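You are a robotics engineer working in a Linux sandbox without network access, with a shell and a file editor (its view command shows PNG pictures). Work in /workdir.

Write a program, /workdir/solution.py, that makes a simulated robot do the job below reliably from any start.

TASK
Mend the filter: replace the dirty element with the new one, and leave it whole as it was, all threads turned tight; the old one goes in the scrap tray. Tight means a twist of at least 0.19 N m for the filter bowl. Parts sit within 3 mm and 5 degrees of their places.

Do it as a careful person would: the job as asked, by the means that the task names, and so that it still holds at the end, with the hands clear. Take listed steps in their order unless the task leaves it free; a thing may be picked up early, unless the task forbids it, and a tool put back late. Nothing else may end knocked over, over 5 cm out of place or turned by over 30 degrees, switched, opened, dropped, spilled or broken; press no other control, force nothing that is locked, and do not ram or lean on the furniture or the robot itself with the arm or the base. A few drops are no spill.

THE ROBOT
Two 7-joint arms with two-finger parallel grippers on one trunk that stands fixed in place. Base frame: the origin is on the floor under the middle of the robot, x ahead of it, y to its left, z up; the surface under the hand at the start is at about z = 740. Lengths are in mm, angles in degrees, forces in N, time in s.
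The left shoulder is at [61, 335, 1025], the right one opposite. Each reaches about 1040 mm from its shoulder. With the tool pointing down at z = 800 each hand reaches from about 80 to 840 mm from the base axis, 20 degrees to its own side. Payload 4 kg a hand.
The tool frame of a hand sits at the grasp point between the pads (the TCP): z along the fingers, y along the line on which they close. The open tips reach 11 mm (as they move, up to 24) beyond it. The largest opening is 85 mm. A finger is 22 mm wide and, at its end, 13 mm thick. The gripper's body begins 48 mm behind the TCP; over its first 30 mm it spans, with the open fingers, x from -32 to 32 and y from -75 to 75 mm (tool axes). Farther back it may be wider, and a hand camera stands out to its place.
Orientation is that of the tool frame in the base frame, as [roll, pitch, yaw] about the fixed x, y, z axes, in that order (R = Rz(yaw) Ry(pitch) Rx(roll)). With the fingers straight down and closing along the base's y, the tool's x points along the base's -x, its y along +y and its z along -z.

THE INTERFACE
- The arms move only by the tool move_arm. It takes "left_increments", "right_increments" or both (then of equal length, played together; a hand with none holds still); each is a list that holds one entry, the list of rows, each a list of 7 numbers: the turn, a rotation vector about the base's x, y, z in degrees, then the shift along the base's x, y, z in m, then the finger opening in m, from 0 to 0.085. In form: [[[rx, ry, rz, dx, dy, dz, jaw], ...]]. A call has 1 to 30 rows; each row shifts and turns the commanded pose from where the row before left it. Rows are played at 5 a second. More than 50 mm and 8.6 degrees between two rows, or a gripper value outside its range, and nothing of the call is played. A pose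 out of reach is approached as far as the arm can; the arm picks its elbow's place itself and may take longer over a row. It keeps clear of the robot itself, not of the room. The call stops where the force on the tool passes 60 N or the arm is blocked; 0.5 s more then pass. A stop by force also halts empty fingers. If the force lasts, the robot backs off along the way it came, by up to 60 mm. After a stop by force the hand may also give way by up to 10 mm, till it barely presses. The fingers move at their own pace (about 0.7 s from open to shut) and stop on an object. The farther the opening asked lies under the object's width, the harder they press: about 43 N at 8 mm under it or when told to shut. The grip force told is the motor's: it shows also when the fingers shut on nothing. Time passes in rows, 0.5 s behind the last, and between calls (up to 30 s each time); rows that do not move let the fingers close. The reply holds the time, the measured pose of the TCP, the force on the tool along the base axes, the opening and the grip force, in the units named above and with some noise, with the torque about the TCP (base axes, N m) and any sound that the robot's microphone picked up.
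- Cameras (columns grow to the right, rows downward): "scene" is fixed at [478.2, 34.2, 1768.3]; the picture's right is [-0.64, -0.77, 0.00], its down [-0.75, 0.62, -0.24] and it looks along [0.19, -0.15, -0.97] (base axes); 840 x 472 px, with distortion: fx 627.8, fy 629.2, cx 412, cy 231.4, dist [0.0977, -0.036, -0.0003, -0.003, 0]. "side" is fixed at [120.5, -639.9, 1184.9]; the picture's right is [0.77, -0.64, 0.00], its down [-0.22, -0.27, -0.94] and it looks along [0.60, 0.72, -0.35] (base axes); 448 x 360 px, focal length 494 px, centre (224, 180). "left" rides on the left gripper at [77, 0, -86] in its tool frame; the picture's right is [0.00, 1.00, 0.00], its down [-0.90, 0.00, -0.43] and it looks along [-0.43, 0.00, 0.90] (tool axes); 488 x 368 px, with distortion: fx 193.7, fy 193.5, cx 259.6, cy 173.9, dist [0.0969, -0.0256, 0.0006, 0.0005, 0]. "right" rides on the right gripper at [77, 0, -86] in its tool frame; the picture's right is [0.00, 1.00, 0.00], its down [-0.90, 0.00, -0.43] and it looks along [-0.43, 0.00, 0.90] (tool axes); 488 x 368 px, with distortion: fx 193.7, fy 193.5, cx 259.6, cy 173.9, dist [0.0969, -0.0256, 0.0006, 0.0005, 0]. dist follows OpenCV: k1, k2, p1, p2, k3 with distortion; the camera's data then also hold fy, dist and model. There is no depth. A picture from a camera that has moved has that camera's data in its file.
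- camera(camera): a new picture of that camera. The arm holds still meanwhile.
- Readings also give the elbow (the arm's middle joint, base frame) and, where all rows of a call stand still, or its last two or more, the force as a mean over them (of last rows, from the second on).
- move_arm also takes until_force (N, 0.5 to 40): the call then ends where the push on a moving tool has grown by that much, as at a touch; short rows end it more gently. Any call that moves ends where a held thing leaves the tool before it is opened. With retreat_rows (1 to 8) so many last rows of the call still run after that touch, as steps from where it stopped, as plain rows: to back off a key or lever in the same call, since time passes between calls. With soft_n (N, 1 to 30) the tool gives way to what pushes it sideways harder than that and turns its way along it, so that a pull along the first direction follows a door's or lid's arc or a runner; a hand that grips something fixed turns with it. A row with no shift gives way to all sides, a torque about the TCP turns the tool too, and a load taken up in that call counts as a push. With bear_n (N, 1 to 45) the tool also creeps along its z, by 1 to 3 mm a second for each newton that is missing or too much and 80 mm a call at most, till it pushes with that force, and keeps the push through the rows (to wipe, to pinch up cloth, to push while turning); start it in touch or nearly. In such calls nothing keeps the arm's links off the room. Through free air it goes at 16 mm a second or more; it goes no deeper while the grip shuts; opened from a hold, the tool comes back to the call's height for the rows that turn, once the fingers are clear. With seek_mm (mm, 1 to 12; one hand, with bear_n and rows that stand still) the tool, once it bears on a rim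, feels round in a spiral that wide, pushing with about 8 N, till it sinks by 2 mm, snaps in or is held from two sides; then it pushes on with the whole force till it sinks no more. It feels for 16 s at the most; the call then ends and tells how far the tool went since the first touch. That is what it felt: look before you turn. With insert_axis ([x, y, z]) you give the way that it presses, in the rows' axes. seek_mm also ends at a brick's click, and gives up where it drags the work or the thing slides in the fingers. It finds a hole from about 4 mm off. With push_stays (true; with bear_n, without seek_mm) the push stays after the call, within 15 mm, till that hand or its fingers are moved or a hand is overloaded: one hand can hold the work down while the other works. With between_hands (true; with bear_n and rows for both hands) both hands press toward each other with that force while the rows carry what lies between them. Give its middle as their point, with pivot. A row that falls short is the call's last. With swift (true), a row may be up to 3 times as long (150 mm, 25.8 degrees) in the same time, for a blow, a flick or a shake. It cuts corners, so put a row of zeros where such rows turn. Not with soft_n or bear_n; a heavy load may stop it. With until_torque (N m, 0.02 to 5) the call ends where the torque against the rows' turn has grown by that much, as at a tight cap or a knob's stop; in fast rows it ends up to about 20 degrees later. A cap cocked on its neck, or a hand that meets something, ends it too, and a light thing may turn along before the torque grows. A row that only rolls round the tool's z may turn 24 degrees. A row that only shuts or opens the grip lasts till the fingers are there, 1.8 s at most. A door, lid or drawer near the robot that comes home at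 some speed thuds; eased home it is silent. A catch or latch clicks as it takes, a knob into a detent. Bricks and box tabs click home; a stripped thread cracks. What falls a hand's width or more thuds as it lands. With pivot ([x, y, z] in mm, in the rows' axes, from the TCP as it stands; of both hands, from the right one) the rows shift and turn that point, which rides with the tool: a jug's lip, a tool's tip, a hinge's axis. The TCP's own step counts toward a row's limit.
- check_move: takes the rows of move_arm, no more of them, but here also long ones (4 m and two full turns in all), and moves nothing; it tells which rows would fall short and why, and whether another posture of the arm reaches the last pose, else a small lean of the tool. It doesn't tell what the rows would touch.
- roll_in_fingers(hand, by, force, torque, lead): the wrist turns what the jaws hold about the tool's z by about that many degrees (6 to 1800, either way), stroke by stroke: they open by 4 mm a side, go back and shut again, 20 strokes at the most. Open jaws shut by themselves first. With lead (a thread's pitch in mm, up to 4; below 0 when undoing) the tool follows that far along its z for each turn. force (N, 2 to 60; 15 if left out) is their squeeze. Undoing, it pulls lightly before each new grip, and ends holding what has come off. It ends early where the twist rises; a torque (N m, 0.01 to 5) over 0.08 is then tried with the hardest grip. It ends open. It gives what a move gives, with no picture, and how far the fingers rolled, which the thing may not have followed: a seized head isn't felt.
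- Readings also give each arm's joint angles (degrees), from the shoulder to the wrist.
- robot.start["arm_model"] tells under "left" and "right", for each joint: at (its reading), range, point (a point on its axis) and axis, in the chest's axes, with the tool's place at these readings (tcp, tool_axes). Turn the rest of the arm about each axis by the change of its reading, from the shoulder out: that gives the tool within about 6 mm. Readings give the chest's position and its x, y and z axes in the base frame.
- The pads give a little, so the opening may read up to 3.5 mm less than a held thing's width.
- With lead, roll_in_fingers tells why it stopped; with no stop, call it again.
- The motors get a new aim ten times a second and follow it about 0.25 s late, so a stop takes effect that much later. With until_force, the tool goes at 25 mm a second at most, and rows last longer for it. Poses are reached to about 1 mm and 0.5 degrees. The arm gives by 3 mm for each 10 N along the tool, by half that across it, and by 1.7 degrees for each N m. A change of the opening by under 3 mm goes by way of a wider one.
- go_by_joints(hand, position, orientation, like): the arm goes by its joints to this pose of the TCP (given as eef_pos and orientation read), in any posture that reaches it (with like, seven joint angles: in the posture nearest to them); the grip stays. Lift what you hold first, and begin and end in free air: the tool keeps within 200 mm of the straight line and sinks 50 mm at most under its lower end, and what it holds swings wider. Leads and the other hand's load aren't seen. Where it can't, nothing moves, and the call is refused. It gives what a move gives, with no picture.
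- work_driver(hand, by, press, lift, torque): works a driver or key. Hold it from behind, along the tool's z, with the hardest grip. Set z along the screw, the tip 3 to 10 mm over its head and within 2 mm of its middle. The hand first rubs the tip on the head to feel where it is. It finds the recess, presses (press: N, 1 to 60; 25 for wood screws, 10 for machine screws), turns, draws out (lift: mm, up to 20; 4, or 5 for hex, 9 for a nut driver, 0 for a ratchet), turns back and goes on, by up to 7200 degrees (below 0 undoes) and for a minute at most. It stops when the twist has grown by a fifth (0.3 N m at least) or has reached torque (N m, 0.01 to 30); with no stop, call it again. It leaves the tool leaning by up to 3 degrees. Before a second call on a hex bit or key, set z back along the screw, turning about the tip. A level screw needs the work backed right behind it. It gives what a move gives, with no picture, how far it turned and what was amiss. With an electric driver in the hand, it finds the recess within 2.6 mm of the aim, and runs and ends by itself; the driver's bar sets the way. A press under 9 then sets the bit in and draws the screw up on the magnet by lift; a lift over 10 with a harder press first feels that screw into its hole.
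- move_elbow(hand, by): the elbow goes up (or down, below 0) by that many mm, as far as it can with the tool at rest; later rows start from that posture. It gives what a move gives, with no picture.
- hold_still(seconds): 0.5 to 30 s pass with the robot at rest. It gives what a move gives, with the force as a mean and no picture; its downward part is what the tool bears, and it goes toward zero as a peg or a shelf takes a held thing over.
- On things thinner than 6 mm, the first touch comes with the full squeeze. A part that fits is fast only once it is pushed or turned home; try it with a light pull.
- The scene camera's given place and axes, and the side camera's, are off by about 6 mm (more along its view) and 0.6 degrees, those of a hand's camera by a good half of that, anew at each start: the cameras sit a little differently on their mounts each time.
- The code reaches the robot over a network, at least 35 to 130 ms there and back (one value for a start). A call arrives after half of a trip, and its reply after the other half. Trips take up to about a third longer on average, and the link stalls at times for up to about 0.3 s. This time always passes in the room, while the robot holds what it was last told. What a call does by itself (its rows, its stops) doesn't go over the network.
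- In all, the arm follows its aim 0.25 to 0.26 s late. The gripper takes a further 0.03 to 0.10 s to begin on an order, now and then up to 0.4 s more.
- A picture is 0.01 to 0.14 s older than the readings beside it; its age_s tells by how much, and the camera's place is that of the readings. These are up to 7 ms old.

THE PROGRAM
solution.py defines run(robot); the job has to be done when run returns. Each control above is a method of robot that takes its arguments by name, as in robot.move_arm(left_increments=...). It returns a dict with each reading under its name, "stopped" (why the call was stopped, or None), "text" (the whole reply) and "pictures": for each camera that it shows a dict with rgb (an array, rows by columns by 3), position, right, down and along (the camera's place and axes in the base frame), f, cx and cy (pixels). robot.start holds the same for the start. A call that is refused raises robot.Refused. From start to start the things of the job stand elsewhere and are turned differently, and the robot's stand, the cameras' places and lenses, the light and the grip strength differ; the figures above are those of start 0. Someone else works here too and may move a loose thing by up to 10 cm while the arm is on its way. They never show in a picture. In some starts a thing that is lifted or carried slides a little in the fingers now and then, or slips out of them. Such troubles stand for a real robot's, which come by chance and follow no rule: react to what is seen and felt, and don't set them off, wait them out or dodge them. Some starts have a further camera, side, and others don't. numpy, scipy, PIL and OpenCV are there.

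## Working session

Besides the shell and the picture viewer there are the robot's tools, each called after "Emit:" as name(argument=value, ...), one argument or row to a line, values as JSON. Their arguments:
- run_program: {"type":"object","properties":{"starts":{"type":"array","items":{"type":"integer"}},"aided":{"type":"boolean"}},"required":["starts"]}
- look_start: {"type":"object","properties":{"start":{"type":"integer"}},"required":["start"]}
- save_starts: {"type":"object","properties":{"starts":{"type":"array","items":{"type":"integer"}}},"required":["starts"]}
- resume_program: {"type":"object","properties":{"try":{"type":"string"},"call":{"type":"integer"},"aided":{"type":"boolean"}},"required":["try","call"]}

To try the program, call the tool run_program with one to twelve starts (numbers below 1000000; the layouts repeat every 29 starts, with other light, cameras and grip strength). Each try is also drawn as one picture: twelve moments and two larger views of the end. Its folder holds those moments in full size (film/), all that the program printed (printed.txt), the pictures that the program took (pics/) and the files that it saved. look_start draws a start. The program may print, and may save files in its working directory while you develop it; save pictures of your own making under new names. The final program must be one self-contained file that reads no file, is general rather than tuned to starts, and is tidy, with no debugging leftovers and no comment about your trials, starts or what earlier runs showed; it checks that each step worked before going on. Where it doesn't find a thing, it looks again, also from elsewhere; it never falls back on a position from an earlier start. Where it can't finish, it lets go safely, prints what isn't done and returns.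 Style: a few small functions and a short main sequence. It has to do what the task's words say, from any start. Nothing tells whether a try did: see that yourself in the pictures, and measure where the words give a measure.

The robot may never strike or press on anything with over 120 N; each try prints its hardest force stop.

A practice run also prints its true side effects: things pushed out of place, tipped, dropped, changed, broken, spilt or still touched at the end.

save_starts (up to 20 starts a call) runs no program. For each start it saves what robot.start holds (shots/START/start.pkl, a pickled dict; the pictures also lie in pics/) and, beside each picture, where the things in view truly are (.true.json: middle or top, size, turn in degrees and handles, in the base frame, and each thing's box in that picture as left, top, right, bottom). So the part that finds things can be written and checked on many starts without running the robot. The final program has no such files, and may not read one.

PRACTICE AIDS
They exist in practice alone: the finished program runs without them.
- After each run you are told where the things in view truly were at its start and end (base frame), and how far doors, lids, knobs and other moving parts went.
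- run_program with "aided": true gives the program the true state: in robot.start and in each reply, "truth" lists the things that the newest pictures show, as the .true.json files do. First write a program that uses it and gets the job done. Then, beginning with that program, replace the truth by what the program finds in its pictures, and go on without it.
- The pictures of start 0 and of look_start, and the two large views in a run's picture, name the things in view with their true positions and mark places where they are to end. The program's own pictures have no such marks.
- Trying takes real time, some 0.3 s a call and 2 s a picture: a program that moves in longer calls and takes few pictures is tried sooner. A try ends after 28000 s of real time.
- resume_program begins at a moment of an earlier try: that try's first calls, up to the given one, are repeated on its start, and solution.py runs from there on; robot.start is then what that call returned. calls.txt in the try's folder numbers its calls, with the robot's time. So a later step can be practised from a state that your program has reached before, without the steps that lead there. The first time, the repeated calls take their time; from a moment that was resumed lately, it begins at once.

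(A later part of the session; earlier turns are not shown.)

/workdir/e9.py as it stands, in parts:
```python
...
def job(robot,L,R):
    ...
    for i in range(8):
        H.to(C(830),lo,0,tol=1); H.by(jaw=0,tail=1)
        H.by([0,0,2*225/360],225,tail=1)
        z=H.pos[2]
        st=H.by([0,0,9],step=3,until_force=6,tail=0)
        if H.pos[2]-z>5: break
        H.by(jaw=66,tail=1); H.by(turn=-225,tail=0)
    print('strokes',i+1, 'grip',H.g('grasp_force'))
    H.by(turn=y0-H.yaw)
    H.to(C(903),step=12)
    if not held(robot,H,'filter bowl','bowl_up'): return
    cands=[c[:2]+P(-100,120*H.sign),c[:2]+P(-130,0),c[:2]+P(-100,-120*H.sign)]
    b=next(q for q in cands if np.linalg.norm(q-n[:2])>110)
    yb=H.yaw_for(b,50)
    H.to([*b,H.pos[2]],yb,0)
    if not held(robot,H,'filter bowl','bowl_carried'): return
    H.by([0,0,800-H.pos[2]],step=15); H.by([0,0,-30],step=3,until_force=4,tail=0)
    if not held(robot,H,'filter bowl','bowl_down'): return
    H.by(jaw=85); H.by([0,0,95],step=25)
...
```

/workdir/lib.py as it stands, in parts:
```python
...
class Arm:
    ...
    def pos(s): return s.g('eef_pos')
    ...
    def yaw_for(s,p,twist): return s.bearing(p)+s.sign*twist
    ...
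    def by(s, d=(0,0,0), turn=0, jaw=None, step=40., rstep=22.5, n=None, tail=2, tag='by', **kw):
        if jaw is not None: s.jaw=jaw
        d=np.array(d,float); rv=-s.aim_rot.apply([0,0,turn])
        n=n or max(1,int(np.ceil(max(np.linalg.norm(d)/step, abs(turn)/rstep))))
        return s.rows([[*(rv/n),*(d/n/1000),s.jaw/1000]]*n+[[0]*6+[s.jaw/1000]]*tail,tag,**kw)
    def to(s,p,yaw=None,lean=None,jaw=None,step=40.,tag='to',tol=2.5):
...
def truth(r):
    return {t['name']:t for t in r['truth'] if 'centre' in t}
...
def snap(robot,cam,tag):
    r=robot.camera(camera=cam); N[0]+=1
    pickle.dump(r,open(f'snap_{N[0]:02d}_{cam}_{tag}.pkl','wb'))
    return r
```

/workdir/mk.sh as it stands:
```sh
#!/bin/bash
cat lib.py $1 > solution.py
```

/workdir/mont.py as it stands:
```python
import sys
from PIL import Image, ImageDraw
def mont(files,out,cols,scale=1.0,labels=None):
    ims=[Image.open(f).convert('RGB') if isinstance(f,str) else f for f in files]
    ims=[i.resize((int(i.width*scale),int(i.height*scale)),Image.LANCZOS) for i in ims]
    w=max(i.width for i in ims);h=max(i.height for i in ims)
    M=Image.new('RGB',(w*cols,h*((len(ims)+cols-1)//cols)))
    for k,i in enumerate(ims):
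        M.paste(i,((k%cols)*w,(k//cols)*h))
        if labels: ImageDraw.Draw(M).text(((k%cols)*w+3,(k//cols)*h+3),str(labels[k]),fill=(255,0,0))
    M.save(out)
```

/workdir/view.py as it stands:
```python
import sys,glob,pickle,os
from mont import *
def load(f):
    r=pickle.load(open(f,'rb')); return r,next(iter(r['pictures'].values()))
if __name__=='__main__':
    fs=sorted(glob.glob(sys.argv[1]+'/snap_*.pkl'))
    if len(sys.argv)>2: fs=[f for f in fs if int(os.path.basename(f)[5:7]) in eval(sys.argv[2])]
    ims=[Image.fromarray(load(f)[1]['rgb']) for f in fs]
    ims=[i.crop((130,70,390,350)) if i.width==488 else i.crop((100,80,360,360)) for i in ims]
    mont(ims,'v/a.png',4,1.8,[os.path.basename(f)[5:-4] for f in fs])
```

```bash
cd /workdir; sed -n '12,52p' runs/011_start11/log.txt | awk 'NR%1==0' | grep -v "w=6[56]" | cut -c1-215
```

```text
l to    t=25.9 p=[584.5,8.1,830.9] e=[-1.5,1.4,0.9] er=0.3 y=18 F=[-0.2,-0.0,-0.1] M=[0.01,0.01,-0.02] w=70.2 g=0.0 j7=106 el=261 
l by    t=27.2 p=[584.1,9.6,831.3] e=[-1.9,2.9,1.3] er=0.2 y=18 F=[-1.4,2.6,1.4] M=[-0.1,-0.04,-0.04] w=51.2 g=26.0 j7=106 el=261 
l by    t=28.8 p=[584.1,9.6,831.3] e=[-1.9,2.9,1.3] er=0.2 y=18 F=[-0.1,0.0,0.2] M=[0.0,0.01,0.03] w=68.4 g=0.0 j7=106 el=260 
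l to    t=30.0 p=[582.8,9.8,830.1] e=[-2.2,-0.2,0.1] er=0.2 y=18 F=[0.3,-0.2,0.1] M=[0.01,0.0,-0.01] w=68.4 g=0.0 j7=106 el=262 
l to    t=31.1 p=[584.3,9.7,830.3] e=[-0.7,-0.3,0.3] er=0.2 y=18 F=[0.5,-0.4,0.1] M=[-0.01,0.0,-0.03] w=68.4 g=0.0 j7=106 el=261 
l by    t=32.5 p=[584.3,9.7,830.5] e=[-0.7,-0.3,0.5] er=0.2 y=18 F=[-0.2,-0.2,0.2] M=[0.02,0.0,0.01] w=51.4 g=25.6 j7=106 el=260 
l by    t=36.4 p=[585.4,10.7,831.6] e=[0.4,0.7,0.4] er=0.3 y=243 F=[2.5,1.8,-2.1] M=[-0.06,-0.11,-0.02] w=51.4 g=25.5 j7=-64 el=21 
l by    t=37.6 p=[585.4,10.7,831.6] e=[0.4,0.7,-8.6] er=0.6 y=243 F=[1.1,1.3,-1.0] M=[0.03,-0.01,0.04] w=51.4 g=25.1 j7=-65 el=20 stopped in row 3 (left hand): the force on the tool changed by as much
l by    t=47.8 p=[584.9,9.7,830.1] e=[-0.1,-0.3,0.1] er=0.7 y=18 F=[-0.0,-0.2,0.1] M=[-0.02,0.0,-0.01] w=52.3 g=25.5 j7=103 el=273 
l by    t=51.8 p=[585.2,10.0,831.3] e=[0.2,0.0,0.0] er=0.7 y=243 F=[2.6,1.1,-1.4] M=[-0.04,0.05,0.05] w=52.3 g=26.2 j7=-67 el=39 
l by    t=53.0 p=[585.2,10.0,831.3] e=[0.2,0.0,-9.0] er=0.6 y=243 F=[2.8,-1.2,0.1] M=[0.02,0.08,0.02] w=52.3 g=25.5 j7=-67 el=39 stopped in row 3 (left hand): the force on the tool changed by as much
l by    t=60.7 p=[585.0,10.1,831.0] e=[0.0,0.1,1.0] er=0.3 y=18 F=[1.0,-1.2,-0.3] M=[-0.14,-0.07,-0.03] w=50.9 g=24.7 j7=103 el=273 
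l by    t=64.7 p=[585.0,9.7,832.4] e=[0.0,-0.3,1.1] er=0.2 y=243 F=[1.2,-1.9,-0.7] M=[-0.17,0.09,0.03] w=50.9 g=25.2 j7=-67 el=33 
l by    t=65.9 p=[585.0,9.7,832.4] e=[0.0,-0.3,-7.9] er=0.2 y=243 F=[2.3,-2.7,0.0] M=[-0.01,0.0,-0.02] w=50.9 g=25.2 j7=-66 el=31 stopped in row 3 (left hand): the force on the tool changed by as much
l by    t=73.4 p=[585.4,10.1,829.4] e=[0.4,0.1,-0.6] er=0.3 y=18 F=[1.4,-1.5,0.0] M=[0.03,0.01,0.0] w=52.2 g=26.0 j7=103 el=275 
l by    t=77.4 p=[584.8,9.5,830.7] e=[-0.2,-0.5,-0.5] er=0.2 y=243 F=[-0.3,-1.8,-2.8] M=[-0.03,0.01,0.03] w=52.2 g=25.5 j7=-67 el=32 
l by    t=78.6 p=[584.8,9.5,830.7] e=[-0.2,-0.5,-9.5] er=0.2 y=243 F=[-0.4,-2.8,-0.2] M=[0.01,-0.01,-0.02] w=52.2 g=25.4 j7=-67 el=32 stopped in row 3 (left hand): the force on the tool changed by as much
l by    t=87.3 p=[585.0,10.0,829.7] e=[0.0,0.0,-0.3] er=0.3 y=18 F=[1.0,-1.6,0.0] M=[-0.2,-0.11,-0.01] w=50.9 g=25.9 j7=102 el=279 
l by    t=91.2 p=[584.5,10.1,829.5] e=[-0.5,0.1,-1.8] er=0.3 y=243 F=[1.3,-0.7,-0.4] M=[-0.03,-0.02,-0.05] w=50.5 g=25.3 j7=-67 el=32 
l by    t=92.4 p=[585.0,10.0,840.4] e=[0.0,0.0,0.1] er=0.4 y=243 F=[2.0,-1.6,-0.8] M=[0.03,0.12,-0.01] w=50.5 g=25.4 j7=-67 el=38 
l by    t=96.5 p=[584.8,9.8,839.1] e=[-0.2,-0.2,-1.1] er=0.5 y=18 F=[0.6,-3.9,-2.1] M=[0.04,-0.01,0.06] w=50.5 g=25.2 j7=105 el=269 
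l to    t=99.2 p=[585.2,9.8,840.2] e=[0.2,-0.2,-62.8] er=3.0 y=18 F=[24.9,-13.8,-30.0] M=[-0.03,-0.01,0.03] w=50.6 g=25.2 j7=108 el=264 stopped in row 8 (left hand): the arm was blocked; the commanded pose 
l to    t=106.0 p=[543.3,9.4,900.1] e=[-1.9,-0.4,0.1] er=0.5 y=18 F=[-0.4,-0.2,0.3] M=[0.0,0.01,-0.04] w=85.3 g=0.0 j7=93 el=267 
l to    t=107.7 p=[481.9,9.5,960.8] e=[-1.4,0.1,0.8] er=0.5 y=18 F=[-0.2,0.0,0.6] M=[0.0,-0.01,-0.03] w=85.3 g=0.2 j7=90 el=280 
l to    t=110.7 p=[268.3,300.9,1080.2] e=[-1.7,0.9,0.2] er=0.2 y=70 F=[-0.8,1.0,0.3] M=[-0.02,-0.01,-0.02] w=85.3 g=0.2 j7=122 el=240 
```

```bash
cd /workdir; python3 - <<'E'
s=open('/workdir/e9.py').read()
s=s.replace("""    H.by(turn=y0-H.yaw)
    H.to(C(903),step=12)
""","""    H.to(C(903),step=12)
""")
open('/workdir/e9.py','w').write(s)
E
./mk.sh e9.py
```

```text
(no output)
```

Emit:
run_program(
  starts=[11,1,2,5,6,7,8,9,12,13,15,17],
  aided=true,
)

```text
start 11: the program ran to its end; ended at 257 s after 155 calls; force stops 0; side effects: none; picture: runs/012_start11/film.png
truly, at the start (base frame, mm): new element middle [422.0, -52.0, 771.0], turned -158.0 degrees; filter bowl middle [585.0, 10.0, 824.0], turned -90.0 degrees; dirty element middle [585.0, 10.0, 811.0], turned -90.0 degrees; scrap tray top [595.0, 250.0, 744.0], turned -90.0 degrees; scrap tray middle [595.0, 250.0, 757.0], turned -90.0 degrees; leaflet middle [875.0, 149.0, 873.0], turned -87.0 degrees
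truly, at the end (base frame, mm): new element middle [585.0, 10.0, 811.0], turned -154.0 degrees; filter bowl middle [585.0, 10.0, 824.0], turned 93.0 degrees; dirty element middle [598.0, 251.0, 775.0], turned -79.0 degrees; scrap tray top [595.0, 250.0, 744.0], turned -90.0 degrees
felt [ 0.15 -0.21]
strokes 5 grip 26.1
bowl_up 1 0 0 t0; bowl_carried 0 0 -3 t0; bowl_down -1 0 -2 t0; dirty_up 1 0 -17 t0; dirty_carried 2 2 -17 t0; new_grip -1 0 -17 t0; new_up -2 0 -16 t0; new_carried -2 0 -16 t0; new_in -2 0 -17 t1;   MOVED filter bowl [485. 130. 783.] -> [441. 188. 783.] 0
bowl_up2 1 1 -3 t0; bowl_carried2 1 0 -3 t0; bowl_on 1 1 -2 t0; strokes 5 turned 1070 0.32 0.32 0.37 0.42 0.50 0.41 0.30 0.16 0.43 0.72

start 1: the program ran to its end; ended at 253 s after 143 calls; force stops 0; side effects: none; picture: runs/012_start1/film.png
truly, at the start (base frame, mm): new element middle [568.0, -145.0, 771.0], turned 159.0 degrees; filter bowl middle [635.0, -40.0, 824.0], turned -90.0 degrees; dirty element middle [635.0, -40.0, 811.0], turned -90.0 degrees; scrap tray top [645.0, 200.0, 744.0], turned -90.0 degrees; scrap tray middle [645.0, 200.0, 757.0], turned -90.0 degrees
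truly, at the end (base frame, mm): new element middle [635.0, -40.0, 811.0], turned -83.0 degrees; filter bowl middle [635.0, -40.0, 824.0], turned -45.0 degrees; dirty element middle [645.0, 200.0, 775.0], turned -74.0 degrees; scrap tray top [645.0, 200.0, 744.0], turned -90.0 degrees
felt [-0.19 -0.25]
strokes 5 grip 39.0
bowl_up 0 0 -1 t0; bowl_carried 0 0 -1 t0; bowl_down 0 0 -1 t0; dirty_up 0 0 -18 t0; dirty_carried 1 0 -19 t0; new_grip 0 0 -17 t0; new_up 0 0 -17 t0; new_carried 0 0 -17 t0; new_in 0 0 -17 t0;   MOVED filter bowl [505. -40. 783.] -> [489.  36. 783.] 0
bowl_up2 0 0 -4 t0; bowl_carried2 0 0 -4 t0; bowl_on 0 0 -4 t0; strokes 5 turned 1069 0.32 0.34 0.34 0.34 0.38 0.44 1.06

start 2: the program ran to its end; ended at 233 s after 140 calls; force stops 0; side effects: none; picture: runs/012_start2/film.png
truly, at the start (base frame, mm): new element middle [678.0, -101.0, 771.0], turned -71.0 degrees; filter bowl middle [585.0, -40.0, 824.0], turned -90.0 degrees; dirty element middle [585.0, -40.0, 811.0], turned -90.0 degrees; scrap tray top [595.0, 200.0, 744.0], turned -90.0 degrees; scrap tray middle [595.0, 200.0, 757.0], turned -90.0 degrees
truly, at the end (base frame, mm): new element middle [585.0, -40.0, 811.0], turned -43.0 degrees; filter bowl middle [585.0, -40.0, 824.0], turned -44.0 degrees; dirty element middle [595.0, 201.0, 775.0], turned -69.0 degrees; scrap tray top [595.0, 200.0, 744.0], turned -90.0 degrees
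felt [ 0.03 -0.2 ]
strokes 5 grip 31.6
bowl_up -1 0 -2 t0; bowl_carried 0 1 -2 t1; bowl_down -1 0 -2 t0; dirty_up 0 0 -18 t1; dirty_carried 1 0 -17 t1; new_grip 1 0 -16 t0; new_up 0 0 -16 t0; new_carried 0 0 -16 t0; new_in 0 0 -16 t0; bowl_up2 0 0 -4 t0; bowl_carried2 0 0 -4 t0; bowl_on 0 0 -4 t0; strokes 5 turned 1069 0.33 0.31 0.34 0.30 0.30 0.14 0.59

start 5: the program ran to its end; ended at 174 s after 115 calls; force stops 1, the hardest at 74 N; side effects: af bowl on the floor; picture: runs/012_start5/film.png
truly, at the start (base frame, mm): new element middle [573.0, -132.0, 771.0], turned 66.0 degrees; filter bowl middle [585.0, -40.0, 824.0], turned -90.0 degrees; dirty element middle [585.0, -40.0, 811.0], turned -90.0 degrees; scrap tray top [595.0, 200.0, 744.0], turned -90.0 degrees; scrap tray middle [595.0, 200.0, 757.0], turned -90.0 degrees
truly, at the end (base frame, mm): new element middle [585.0, -40.0, 811.0], turned 155.0 degrees; filter bowl middle [-401.0, 362.0, 27.0], turned 4.0 degrees; dirty element middle [596.0, 200.0, 775.0], turned -69.0 degrees; scrap tray top [595.0, 200.0, 744.0], turned -90.0 degrees
felt [ 0.15 -0.25]
strokes 5 grip 23.9
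bowl_up -1 0 -35 t2; bowl_carried 11 -3 -33 t38; bowl_down 15 -3 -22 t75; dirty_up 0 0 -18 t0; dirty_carried 0 0 -18 t0; new_grip 0 -2 -17 t0; new_up 0 -2 -17 t0; new_carried 1 -1 -17 t0; new_in 1 0 -17 t0;   MOVED filter bowl [455. -40. 783.] -> [ 449. -136.  767.] 91
bowl_up2 -1 0 -23 t91; bowl_carried2 -1 0 -23 t91; bowl_on -1 0 -23 t91; TROUBLE Trouble('stopped in row 2 (right hand): the force on the tool passed its limit at 74 N (the readings are from after the stop); the commanded pose is now the measured one') right [589.1 -38.  844.6] far: 1, the hardest at 74 N
stopped in row 2 (right hand): the force on the tool passed its limit at 74 N (the readings are from after the stop); the commanded pose is now the measured one
{'new element': ([586.0, -40.0, 811.0], 0), 'filter bowl': ([587.0, -42.0, 867.0], 90), 'dirty element': ([596.0, 200.0, 775.0], 0)}
{'new element': ([586.0, -40.0, 811.0], 0), 'filter bowl': ([587.0, -42.0, 867.0], 90), 'dirty element': ([596.0, 200.0, 775.0], 0)}
{'new element': ([585.0, -40.0, 811.0], 0), 'filter bowl': ([-400.0, 362.0, 27.0], 91), 'dirty element': ([596.0, 200.0, 775.0], 0)}

start 6: the program ran to its end; ended at 259 s after 145 calls; force stops 0; side effects: none; picture: runs/012_start6/film.png
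truly, at the start (base frame, mm): new element middle [511.0, -182.0, 771.0], turned 12.0 degrees; filter bowl middle [585.0, 10.0, 824.0], turned -90.0 degrees; dirty element middle [585.0, 10.0, 811.0], turned -90.0 degrees; scrap tray top [595.0, 250.0, 744.0], turned -90.0 degrees; scrap tray middle [595.0, 250.0, 757.0], turned -90.0 degrees; leaflet middle [857.0, -30.0, 873.0], turned -76.0 degrees
truly, at the end (base frame, mm): new element middle [585.0, 10.0, 811.0], turned 29.0 degrees; filter bowl middle [585.0, 10.0, 824.0], turned 92.0 degrees; dirty element middle [594.0, 250.0, 775.0], turned -67.0 degrees; scrap tray top [595.0, 250.0, 744.0], turned -90.0 degrees
felt [ 0.32 -0.3 ]
strokes 5 grip 26.7
bowl_up 0 0 -2 t0; bowl_carried 0 0 -2 t0; bowl_down 1 0 -1 t0; dirty_up 0 0 -16 t0; dirty_carried 0 0 -16 t0; new_grip 0 0 -17 t0; new_up 0 1 -17 t0; new_carried -1 -1 -16 t0; new_in 0 0 -17 t0; bowl_up2 -2 -1 -6 t0; bowl_carried2 -2 0 -6 t0; bowl_on -1 0 -6 t0; strokes 5 turned 1071 0.35 0.33 0.33 0.60

start 7: the program ran to its end; ended at 243 s after 143 calls; force stops 0; side effects: none; picture: runs/012_start7/film.png
truly, at the start (base frame, mm): new element middle [479.0, -115.0, 771.0], turned 71.0 degrees; filter bowl middle [585.0, -40.0, 824.0], turned -90.0 degrees; dirty element middle [585.0, -40.0, 811.0], turned -90.0 degrees; scrap tray top [595.0, 200.0, 744.0], turned -90.0 degrees; scrap tray middle [595.0, 200.0, 757.0], turned -90.0 degrees
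truly, at the end (base frame, mm): new element middle [585.0, -40.0, 811.0], turned 70.0 degrees; filter bowl middle [585.0, -40.0, 824.0], turned -47.0 degrees; dirty element middle [594.0, 200.0, 775.0], turned -74.0 degrees; scrap tray top [595.0, 200.0, 744.0], turned -90.0 degrees
felt [ 0.23 -0.16]
strokes 5 grip 29.5
bowl_up -1 0 -2 t0; bowl_carried -1 0 -2 t0; bowl_down -1 1 -1 t0; dirty_up -2 0 -17 t0; dirty_carried -1 0 -17 t1; new_grip 0 0 -16 t0; new_up -1 0 -17 t0; new_carried 0 0 -16 t0; new_in 0 0 -16 t0; bowl_up2 -2 0 -4 t0; bowl_carried2 -1 1 -5 t0; bowl_on -1 1 -4 t0; strokes 5 turned 1069 0.28 0.30 0.35 0.29 0.35 0.15 0.19 0.48 0.77

start 8: the program ran to its end; ended at 252 s after 148 calls; force stops 0; side effects: none; picture: runs/012_start8/film.png
truly, at the start (base frame, mm): new element middle [647.0, -58.0, 771.0], turned -87.0 degrees; filter bowl middle [535.0, 60.0, 824.0], turned -90.0 degrees; dirty element middle [535.0, 60.0, 811.0], turned -90.0 degrees; scrap tray top [545.0, 300.0, 744.0], turned -90.0 degrees; scrap tray middle [545.0, 300.0, 757.0], turned -90.0 degrees
truly, at the end (base frame, mm): new element middle [535.0, 60.0, 811.0], turned -69.0 degrees; filter bowl middle [535.0, 60.0, 824.0], turned 91.0 degrees; dirty element middle [544.0, 300.0, 775.0], turned -65.0 degrees; scrap tray top [545.0, 300.0, 744.0], turned -90.0 degrees; scrap tray middle [545.0, 300.0, 757.0], turned -90.0 degrees; blue vee block middle [415.0, -560.0, 755.0], turned -84.0 degrees
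felt [ 0.08 -0.25]
strokes 5 grip 35.8
bowl_up 0 1 -3 t0; bowl_carried -1 -1 -2 t0; bowl_down -1 0 -2 t0; dirty_up -1 0 -16 t0; dirty_carried -1 0 -16 t0; new_grip 0 0 -18 t0; new_up 0 0 -18 t0; new_carried 0 0 -18 t0; new_in 1 0 -18 t0; bowl_up2 -1 -1 -7 t0; bowl_carried2 -1 0 -7 t0; bowl_on -1 0 -7 t0; strokes 5 turned 1071 0.31 0.32 0.35 0.88

start 9: the program ran to its end; ended at 260 s after 144 calls; force stops 0; side effects: none; picture: runs/012_start9/film.png
truly, at the start (base frame, mm): new element middle [522.0, -220.0, 771.0], turned -151.0 degrees; filter bowl middle [585.0, -40.0, 824.0], turned -90.0 degrees; dirty element middle [585.0, -40.0, 811.0], turned -90.0 degrees; scrap tray top [595.0, 200.0, 744.0], turned -90.0 degrees; scrap tray middle [595.0, 200.0, 757.0], turned -90.0 degrees
truly, at the end (base frame, mm): new element middle [585.0, -40.0, 811.0], turned -137.0 degrees; filter bowl middle [585.0, -40.0, 824.0], turned -44.0 degrees; dirty element middle [595.0, 199.0, 775.0], turned -74.0 degrees; scrap tray top [595.0, 200.0, 744.0], turned -90.0 degrees
felt [-0.07 -0.36]
strokes 5 grip 24.3
bowl_up 0 0 -1 t0; bowl_carried -1 0 -1 t0; bowl_down 1 0 0 t0; dirty_up 0 0 -18 t0; dirty_carried 0 -1 -17 t0; new_grip 1 0 -16 t0; new_up 2 0 -16 t0; new_carried 2 0 -16 t0; new_in 2 -1 -16 t0;   MOVED filter bowl [455. -40. 783.] -> [458.  52. 783.] 0
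bowl_up2 1 0 -4 t0; bowl_carried2 0 0 -4 t0; bowl_on 1 0 -4 t0; strokes 5 turned 1069 0.32 0.32 0.31 0.33 0.23 0.12 0.55

start 12: the program ran to its end; ended at 264 s after 146 calls; force stops 0; side effects: none; picture: runs/012_start12/film.png
truly, at the start (base frame, mm): new element middle [589.0, -170.0, 771.0], turned 90.0 degrees; filter bowl middle [685.0, -40.0, 824.0], turned -90.0 degrees; dirty element middle [685.0, -40.0, 811.0], turned -90.0 degrees; scrap tray top [695.0, 200.0, 744.0], turned -90.0 degrees; scrap tray middle [695.0, 200.0, 757.0], turned -90.0 degrees
truly, at the end (base frame, mm): new element middle [685.0, -40.0, 811.0], turned 97.0 degrees; filter bowl middle [685.0, -40.0, 824.0], turned -44.0 degrees; dirty element middle [696.0, 200.0, 775.0], turned -71.0 degrees; scrap tray top [695.0, 200.0, 744.0], turned -90.0 degrees
felt [-0.05 -0.3 ]
strokes 5 grip 34.9
bowl_up -1 0 -1 t0; bowl_carried -1 1 -2 t0; bowl_down 0 0 -1 t0; dirty_up 2 0 -17 t0; dirty_carried 1 1 -17 t0; new_grip 0 0 -16 t0; new_up 0 0 -16 t0; new_carried 1 0 -17 t0; new_in 0 0 -16 t0;   MOVED filter bowl [555. -40. 783.] -> [527.  48. 783.] 0
bowl_up2 -1 0 -6 t0; bowl_carried2 -1 0 -6 t0; bowl_on -1 0 -5 t0; strokes 5 turned 1072 0.30 0.32 0.31 0.32 0.76

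start 13: the program ran to its end; ended at 259 s after 147 calls; force stops 0; side effects: none; picture: runs/012_start13/film.png
truly, at the start (base frame, mm): new element middle [506.0, -200.0, 771.0], turned -137.0 degrees; filter bowl middle [635.0, -40.0, 824.0], turned -90.0 degrees; dirty element middle [635.0, -40.0, 811.0], turned -90.0 degrees; scrap tray top [645.0, 200.0, 744.0], turned -90.0 degrees; scrap tray middle [645.0, 200.0, 757.0], turned -90.0 degrees
truly, at the end (base frame, mm): new element middle [635.0, -40.0, 811.0], turned -126.0 degrees; filter bowl middle [635.0, -40.0, 824.0], turned -44.0 degrees; dirty element middle [643.0, 200.0, 775.0], turned -74.0 degrees; scrap tray top [645.0, 200.0, 744.0], turned -90.0 degrees
felt [ 0.05 -0.18]
strokes 5 grip 41.4
bowl_up 0 0 -2 t0; bowl_carried 0 0 -1 t0; bowl_down -1 0 -1 t0; dirty_up 0 1 -16 t0; dirty_carried 0 0 -16 t0; new_grip 2 0 -17 t0; new_up 1 -1 -16 t0; new_carried 1 0 -16 t0; new_in 1 0 -17 t0; bowl_up2 0 -1 -3 t0; bowl_carried2 1 0 -3 t0; bowl_on 0 0 -3 t0; strokes 5 turned 1070 0.31 0.32 0.34 0.34 0.41 0.85

start 15: the program ran to its end; ended at 250 s after 143 calls; force stops 0; side effects: none; picture: runs/012_start15/film.png
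truly, at the start (base frame, mm): new element middle [721.0, -127.0, 771.0], turned 25.0 degrees; filter bowl middle [635.0, 10.0, 824.0], turned -90.0 degrees; dirty element middle [635.0, 10.0, 811.0], turned -90.0 degrees; scrap tray top [645.0, 250.0, 744.0], turned -90.0 degrees; scrap tray middle [645.0, 250.0, 757.0], turned -90.0 degrees
truly, at the end (base frame, mm): new element middle [635.0, 10.0, 811.0], turned 30.0 degrees; filter bowl middle [635.0, 10.0, 824.0], turned 91.0 degrees; dirty element middle [646.0, 249.0, 775.0], turned -69.0 degrees; scrap tray top [645.0, 250.0, 744.0], turned -90.0 degrees
felt [ 0.17 -0.1 ]
strokes 5 grip 27.5
bowl_up 0 0 -1 t0; bowl_carried 0 -1 -2 t0; bowl_down -1 0 -2 t0; dirty_up 0 0 -17 t0; dirty_carried 0 -1 -17 t0; new_grip 0 0 -17 t0; new_up 1 0 -17 t0; new_carried 0 0 -18 t0; new_in 0 0 -17 t0; bowl_up2 0 0 -4 t0; bowl_carried2 0 0 -4 t0; bowl_on 0 0 -4 t0; strokes 5 turned 1072 0.27 0.34 0.33 0.31 0.51

start 17: the program ran to its end; ended at 245 s after 142 calls; force stops 0; side effects: none; picture: runs/012_start17/film.png
truly, at the start (base frame, mm): new element middle [419.0, 43.0, 771.0], turned 29.0 degrees; filter bowl middle [535.0, -40.0, 824.0], turned -90.0 degrees; dirty element middle [535.0, -40.0, 811.0], turned -90.0 degrees; scrap tray top [545.0, 200.0, 744.0], turned -90.0 degrees; scrap tray middle [545.0, 200.0, 757.0], turned -90.0 degrees
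truly, at the end (base frame, mm): new element middle [535.0, -40.0, 811.0], turned 14.0 degrees; filter bowl middle [535.0, -40.0, 824.0], turned -41.0 degrees; dirty element middle [545.0, 202.0, 775.0], turned -74.0 degrees; scrap tray top [545.0, 200.0, 744.0], turned -90.0 degrees; scrap tray middle [545.0, 200.0, 757.0], turned -90.0 degrees
felt [-0.11  0.11]
strokes 5 grip 43.3
bowl_up 0 0 -1 t0; bowl_carried 0 0 -1 t0; bowl_down 0 -1 -1 t0; dirty_up -1 0 -16 t0; dirty_carried 0 0 -15 t0; new_grip 1 0 -15 t0; new_up 1 0 -16 t0; new_carried 0 0 -15 t0; new_in 0 0 -15 t0; bowl_up2 0 0 -4 t0; bowl_carried2 0 0 -5 t0; bowl_on 0 0 -4 t0; strokes 5 turned 1071 0.27 0.37 0.32 0.43 0.36 0.77
```

```bash
cd /workdir; grep -n "t=9[0-9]\.\|t=8[0-9]\." runs/012_start5/log.txt | cut -c1-210 | head -8; python3 view.py runs/012_start5 "[4,5,6,7]"; ls runs/012_start5/*.pkl | wc -l
```

```text
39:r by    t=82.1 p=[585.5,-39.4,833.1] e=[0.1,0.9,0.8] er=0.7 y=-245 F=[0.2,-0.5,0.4] M=[-0.03,-0.02,0.0] w=65.9 g=0.2 j7=-64 el=-29 
40:r to    t=83.3 p=[584.7,-39.4,830.4] e=[-0.3,0.6,0.4] er=0.5 y=-246 F=[0.2,0.0,0.2] M=[-0.01,-0.01,0.03] w=65.9 g=0.1 j7=-64 el=-29 
41:r by    t=85.0 p=[584.7,-39.4,830.6] e=[-0.3,0.6,0.6] er=0.5 y=-246 F=[-0.4,-0.4,1.5] M=[0.02,0.01,0.0] w=52.0 g=25.7 j7=-64 el=-32 
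42:r by    t=88.9 p=[585.2,-39.4,831.5] e=[0.2,0.6,0.2] er=0.5 y=-21 F=[-2.4,-3.1,0.6] M=[-0.06,0.09,0.0] w=51.5 g=24.3 j7=101 el=-299 
43:r by    t=90.0 p=[585.0,-39.0,839.7] e=[0.0,1.0,-0.5] er=0.6 y=-21 F=[-0.3,0.1,-1.0] M=[0.02,-0.05,0.0] w=51.5 g=23.9 j7=101 el=-299 
44:r to    t=92.2 p=[583.9,-39.2,903.0] e=[-1.1,0.8,-0.0] er=0.7 y=-21 F=[0.2,0.2,0.1] M=[0.0,-0.01,0.0] w=50.6 g=26.3 j7=103 el=-301 
45:r to    t=94.0 p=[454.0,-39.9,903.0] e=[-1.0,0.1,-0.0] er=0.5 y=-13 F=[-0.8,-0.0,-0.4] M=[-0.01,0.02,-0.01] w=50.3 g=25.4 j7=94 el=-327 
46:r by    t=96.5 p=[454.2,-37.6,803.2] e=[-0.8,2.4,3.2] er=0.5 y=-13 F=[-2.2,0.5,9.6] M=[-0.07,-0.17,-0.03] w=50.3 g=24.6 j7=87 el=-309 
28
```

View /workdir/v/a.png

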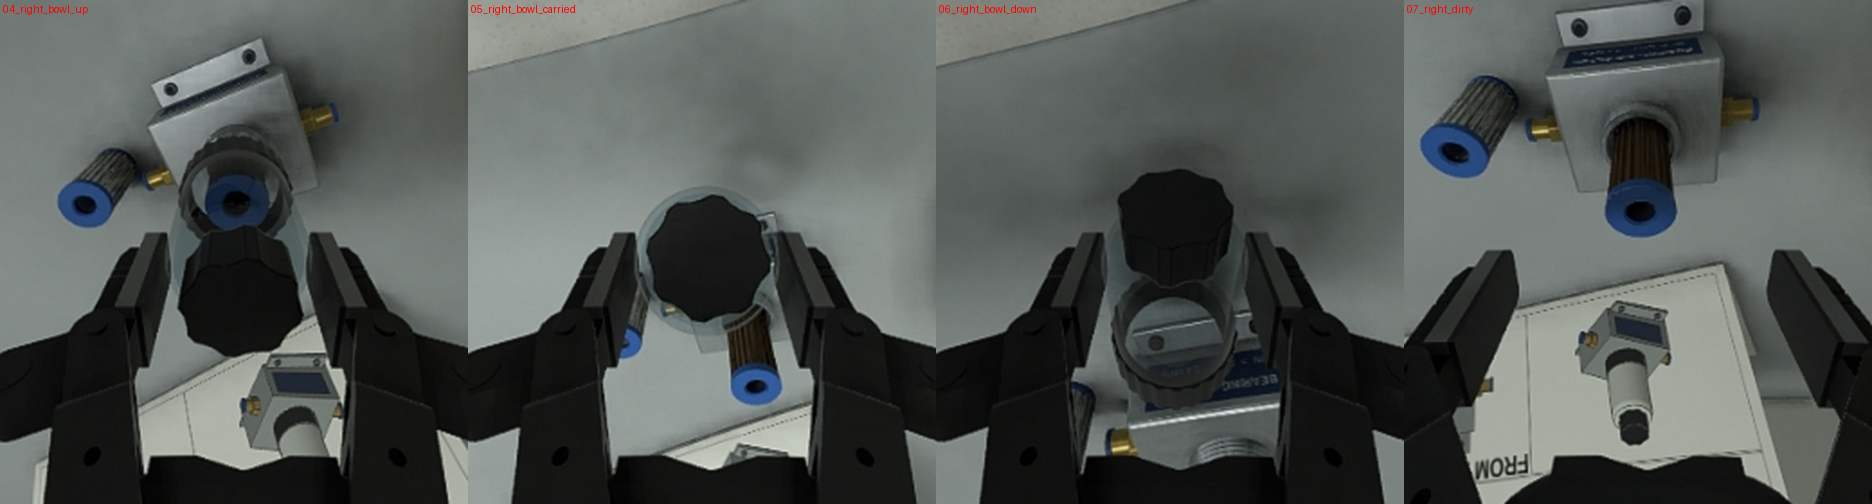

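```bash
cd /workdir; cat > e10.py <<'E'
def park(H):
    if H.pos[2]<950: H.to([*(H.pos[:2]-[60,0]),960])
    p=[270,H.sign*300,1080]; H.to(p,H.yaw_for(p,80),0)
def run(robot):
    R=Arm(robot,'right'); L=Arm(robot,'left')
    park(L); park(R)
    n=np.array(truth(robot.camera(camera='scene'))['new element']['centre']); H=R; y=H.yaw_for(n,40)
    def off(tag):
        t=truth(robot.camera(camera='right'))['new element']; o=np.round(t['centre']-H.pos).astype(int); print(tag,o[2],'t%d'%t['tilt'] if t['tilt'] else '',end=' '); return t
    for k in range(4):
        H.to([n[0],n[1],860],y,10,jaw=55); t=off('|'); n=np.array(t['centre'])
        if t['tilt']>10: print(n); snap(robot,'right','lying'); park(H); snap(robot,'scene','lying'); return
        H.to([n[0],n[1],860]); H.to([n[0],n[1],788],step=20); H.by(jaw=0)
        try:
            H.by([0,0,90],step=15); off('u')
            H.by([0,-100,0]); H.by([0,100,0]); off('c')
            H.by([0,0,-50],step=15); H.by([0,0,-50],step=4,until_force=4,tail=0)
        except Dropped: print('DROPPED',H.pos,H.r['text'].split('\n')[-3:])
        H.by(jaw=55); H.by([0,0,860-H.pos[2]])
E
./mk.sh e10.py
```

```text
(no output)
```

Emit:
run_program(
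  starts=[5,11,18,20,22,23,27,28,33,38],
  aided=true,
)

```text
start 5: the program ran to its end; ended at 64 s after 49 calls; force stops 0; side effects: none; picture: runs/013_start5/film.png
truly, at the start (base frame, mm): new element middle [573.0, -132.0, 771.0], turned 66.0 degrees; filter bowl middle [585.0, -40.0, 824.0], turned -90.0 degrees; dirty element middle [585.0, -40.0, 811.0], turned -90.0 degrees; scrap tray top [595.0, 200.0, 744.0], turned -90.0 degrees; scrap tray middle [595.0, 200.0, 757.0], turned -90.0 degrees
truly, at the end (base frame, mm): new element middle [573.0, -207.0, 756.0], turned 1.0 degrees; filter bowl middle [585.0, -40.0, 824.0], turned -90.0 degrees; dirty element middle [585.0, -40.0, 811.0], turned -90.0 degrees; scrap tray top [595.0, 200.0, 744.0], turned -90.0 degrees
| -88  u -21 t1 c -106  DROPPED [ 572.3 -132.2  877.1] ['chest position: [0.2, 0.1, 1024.8]', 'chest axes: [[1.0, 0.0, -0.0001], [0.0, 1.0, 0.0], [0.0001, 0.0, 1.0]]', 'stopped in row 1 (right hand): the held thing left the tool; the commanded pose is now the measured one']
| -89  u -16  c -17  | -89  u -16 t1 c -17  DROPPED [ 572.5 -167.1  827.1] ['chest position: [0.1, 0.1, 1024.8]', 'chest axes: [[1.0, 0.0, 0.0], [0.0, 1.0, 0.0], [0.0, 0.0, 1.0]]', 'stopped in row 6 (right hand): the held thing left the tool; the commanded pose is now the measured one']
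| -104 t90 [ 573. -207.  756.]

start 11: the program ran to its end; ended at 68 s after 52 calls; force stops 0; side effects: none; picture: runs/013_start11/film.png
truly, at the start (base frame, mm): new element middle [422.0, -52.0, 771.0], turned -158.0 degrees; filter bowl middle [585.0, 10.0, 824.0], turned -90.0 degrees; dirty element middle [585.0, 10.0, 811.0], turned -90.0 degrees; scrap tray top [595.0, 250.0, 744.0], turned -90.0 degrees; scrap tray middle [595.0, 250.0, 757.0], turned -90.0 degrees; leaflet middle [875.0, 149.0, 873.0], turned -87.0 degrees
truly, at the end (base frame, mm): new element middle [475.0, 2.0, 756.0], turned 132.0 degrees; filter bowl middle [585.0, 10.0, 824.0], turned -90.0 degrees; dirty element middle [585.0, 10.0, 811.0], turned -90.0 degrees; scrap tray top [595.0, 250.0, 744.0], turned -90.0 degrees
| -88  u -18  c -17  | -88  u -17  c -18  | -90  u -17  c -123 t90 DROPPED [420.4 -50.  879.6] ['chest position: [0.0, 0.0, 1024.8]', 'chest axes: [[1.0, 0.0, -0.0002], [0.0, 1.0, 0.0], [0.0002, 0.0, 1.0]]', 'stopped in row 1 (right hand): the held thing left the tool; the commanded pose is now the measured one']
| -103 t90 [475.   2. 756.]

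start 18: the program ran to its end; ended at 84 s after 59 calls; force stops 0; side effects: none; picture: runs/013_start18/film.png
truly, at the start (base frame, mm): new element middle [548.0, -293.0, 771.0], turned 88.0 degrees; filter bowl middle [635.0, 10.0, 824.0], turned -90.0 degrees; dirty element middle [635.0, 10.0, 811.0], turned -90.0 degrees; scrap tray top [645.0, 250.0, 744.0], turned -90.0 degrees; scrap tray middle [645.0, 250.0, 757.0], turned -90.0 degrees
truly, at the end (base frame, mm): new element middle [549.0, -293.0, 771.0], turned 88.0 degrees; filter bowl middle [635.0, 10.0, 824.0], turned -90.0 degrees; dirty element middle [635.0, 10.0, 811.0], turned -90.0 degrees; scrap tray top [645.0, 250.0, 744.0], turned -90.0 degrees; blue vee block middle [515.0, -610.0, 755.0], turned -84.0 degrees; blue vee block middle [590.0, -610.0, 755.0], turned -94.0 degrees; leaflet middle [931.0, -118.0, 873.0], turned -94.0 degrees; blue vee block middle [515.0, -710.0, 755.0], turned -99.0 degrees; blue vee block middle [590.0, -710.0, 755.0], turned -78.0 degrees
| -89  u -17  c -17  | -89  u -16  c -16  | -89  u -17  c -17  | -89  u -17  c -17

start 20: the program ran to its end; ended at 84 s after 59 calls; force stops 0; side effects: none; picture: runs/013_start20/film.png
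truly, at the start (base frame, mm): new element middle [516.0, -224.0, 771.0], turned -24.0 degrees; filter bowl middle [635.0, -40.0, 824.0], turned -90.0 degrees; dirty element middle [635.0, -40.0, 811.0], turned -90.0 degrees; scrap tray top [645.0, 200.0, 744.0], turned -90.0 degrees; scrap tray middle [645.0, 200.0, 757.0], turned -90.0 degrees
truly, at the end (base frame, mm): new element middle [516.0, -225.0, 771.0], turned -23.0 degrees; filter bowl middle [635.0, -40.0, 824.0], turned -90.0 degrees; dirty element middle [635.0, -40.0, 811.0], turned -90.0 degrees; scrap tray top [645.0, 200.0, 744.0], turned -90.0 degrees; blue vee block middle [515.0, -660.0, 755.0], turned -84.0 degrees
| -88  u -16  c -17  | -88  u -18  c -18  | -89  u -17  c -16  | -88  u -18  c -18

start 22: the program ran to its end; ended at 96 s after 62 calls; force stops 0; side effects: none; picture: runs/013_start22/film.png
truly, at the start (base frame, mm): new element middle [671.0, -226.0, 771.0], turned -121.0 degrees; filter bowl middle [685.0, -40.0, 824.0], turned -90.0 degrees; dirty element middle [685.0, -40.0, 811.0], turned -90.0 degrees; scrap tray top [695.0, 200.0, 744.0], turned -90.0 degrees; scrap tray middle [695.0, 200.0, 757.0], turned -90.0 degrees; blue vee block middle [565.0, -660.0, 755.0], turned -84.0 degrees; blue vee block middle [565.0, -760.0, 755.0], turned -99.0 degrees
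truly, at the end (base frame, mm): new element middle [676.0, -227.0, 771.0], turned -122.0 degrees; filter bowl middle [685.0, -40.0, 824.0], turned -90.0 degrees; dirty element middle [685.0, -40.0, 811.0], turned -90.0 degrees; scrap tray top [695.0, 200.0, 744.0], turned -90.0 degrees; leaflet middle [930.0, -51.0, 873.0], turned -106.0 degrees; scrap tray middle [695.0, 200.0, 757.0], turned -90.0 degrees; blue vee block middle [640.0, -660.0, 755.0], turned -94.0 degrees
| -89  u -18  c -18  | -89  u -17  c -17  | -90  u -17  c -17  | -89  u -15  c -15

start 23: the program ran to its end; ended at 64 s after 48 calls; force stops 0; side effects: none; picture: runs/013_start23/film.png
truly, at the start (base frame, mm): new element middle [613.0, -170.0, 771.0], turned 51.0 degrees; filter bowl middle [585.0, -40.0, 824.0], turned -90.0 degrees; dirty element middle [585.0, -40.0, 811.0], turned -90.0 degrees; scrap tray top [595.0, 200.0, 744.0], turned -90.0 degrees; scrap tray middle [595.0, 200.0, 757.0], turned -90.0 degrees
truly, at the end (base frame, mm): new element middle [572.0, -145.0, 756.0], turned 60.0 degrees; filter bowl middle [585.0, -40.0, 824.0], turned -90.0 degrees; dirty element middle [585.0, -40.0, 811.0], turned -90.0 degrees; scrap tray top [595.0, 200.0, 744.0], turned -90.0 degrees
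| -89  u -18  c -18  | -89  u -17  c -17  | -89  u -123 t90 DROPPED [ 612.  -168.3  878.6] ['chest position: [-0.0, 0.1, 1025.1]', 'chest axes: [[1.0, 0.0, -0.0001], [0.0, 1.0, 0.0], [0.0001, 0.0, 1.0]]', 'stopped in row 1 (right hand): the held thing left the tool; the commanded pose is now the measured one']
| -104 t90 [ 572. -145.  756.]

start 27: the program ran to its end; ended at 83 s after 60 calls; force stops 0; side effects: none; picture: runs/013_start27/film.png
truly, at the start (base frame, mm): new element middle [526.0, -219.0, 771.0], turned 29.0 degrees; filter bowl middle [585.0, -40.0, 824.0], turned -90.0 degrees; dirty element middle [585.0, -40.0, 811.0], turned -90.0 degrees; scrap tray top [595.0, 200.0, 744.0], turned -90.0 degrees; scrap tray middle [595.0, 200.0, 757.0], turned -90.0 degrees
truly, at the end (base frame, mm): new element middle [527.0, -221.0, 771.0], turned 28.0 degrees; filter bowl middle [585.0, -40.0, 824.0], turned -90.0 degrees; dirty element middle [585.0, -40.0, 811.0], turned -90.0 degrees; scrap tray top [595.0, 200.0, 744.0], turned -90.0 degrees; leaflet middle [881.0, -69.0, 873.0], turned -76.0 degrees; scrap tray middle [595.0, 200.0, 757.0], turned -90.0 degrees
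| -89  u -17  c -17  | -88  u -17  c -17  | -89  u -17  c -17  | -88  u -17  c -16

start 28: the program ran to its end; ended at 91 s after 61 calls; force stops 0; side effects: none; picture: runs/013_start28/film.png
truly, at the start (base frame, mm): new element middle [570.0, -235.0, 771.0], turned 80.0 degrees; filter bowl middle [585.0, -40.0, 824.0], turned -90.0 degrees; dirty element middle [585.0, -40.0, 811.0], turned -90.0 degrees; scrap tray top [595.0, 200.0, 744.0], turned -90.0 degrees; scrap tray middle [595.0, 200.0, 757.0], turned -90.0 degrees
truly, at the end (base frame, mm): new element middle [571.0, -235.0, 771.0], turned 77.0 degrees; filter bowl middle [585.0, -40.0, 824.0], turned -90.0 degrees; dirty element middle [585.0, -40.0, 811.0], turned -90.0 degrees; scrap tray top [595.0, 200.0, 744.0], turned -90.0 degrees; leaflet middle [906.0, 41.0, 873.0], turned -75.0 degrees; blue vee block middle [540.0, -660.0, 755.0], turned -94.0 degrees
| -89  u -18  c -18  | -90  u -18  c -19  | -88  u -17  c -17  | -89  u -17  c -17

start 33: the program ran to its end; ended at 92 s after 64 calls; force stops 0; side effects: none; picture: runs/013_start33/film.png
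truly, at the start (base frame, mm): new element middle [637.0, -134.0, 771.0], turned -27.0 degrees; filter bowl middle [585.0, -40.0, 824.0], turned -90.0 degrees; dirty element middle [585.0, -40.0, 811.0], turned -90.0 degrees; scrap tray top [595.0, 200.0, 744.0], turned -90.0 degrees; scrap tray middle [595.0, 200.0, 757.0], turned -90.0 degrees
truly, at the end (base frame, mm): new element middle [637.0, -133.0, 771.0], turned -29.0 degrees; filter bowl middle [585.0, -40.0, 824.0], turned -90.0 degrees; dirty element middle [585.0, -40.0, 811.0], turned -90.0 degrees; scrap tray top [595.0, 200.0, 744.0], turned -90.0 degrees; leaflet middle [897.0, -50.0, 873.0], turned -84.0 degrees; scrap tray middle [595.0, 200.0, 757.0], turned -90.0 degrees
| -89  u -18  c -17  | -89  u -19  c -19  | -89  u -18  c -18  | -90  u -18  c -17

start 38: the program ran to its end; ended at 25 s after 17 calls; force stops 0; side effects: none; picture: runs/013_start38/film.png
truly, at the start (base frame, mm): new element middle [522.0, -220.0, 771.0], turned -151.0 degrees; filter bowl middle [585.0, -40.0, 824.0], turned -90.0 degrees; dirty element middle [585.0, -40.0, 811.0], turned -90.0 degrees; scrap tray top [595.0, 200.0, 744.0], turned -90.0 degrees; scrap tray middle [595.0, 200.0, 757.0], turned -90.0 degrees
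truly, at the end (base frame, mm): new element middle [575.0, -230.0, 756.0], turned -101.0 degrees; filter bowl middle [585.0, -40.0, 824.0], turned -90.0 degrees; dirty element middle [585.0, -40.0, 811.0], turned -90.0 degrees; scrap tray top [595.0, 200.0, 744.0], turned -90.0 degrees
| -89  DROPPED [ 521.3 -219.2  879.3] ['chest position: [0.1, -0.0, 1024.8]', 'chest axes: [[1.0, 0.0, 0.0], [0.0, 1.0, 0.0], [0.0, 0.0, 1.0]]', 'stopped in row 8 (right hand): the held thing left the tool; the commanded pose is now the measured one']
| -104 t90 [ 575. -230.  756.]
```

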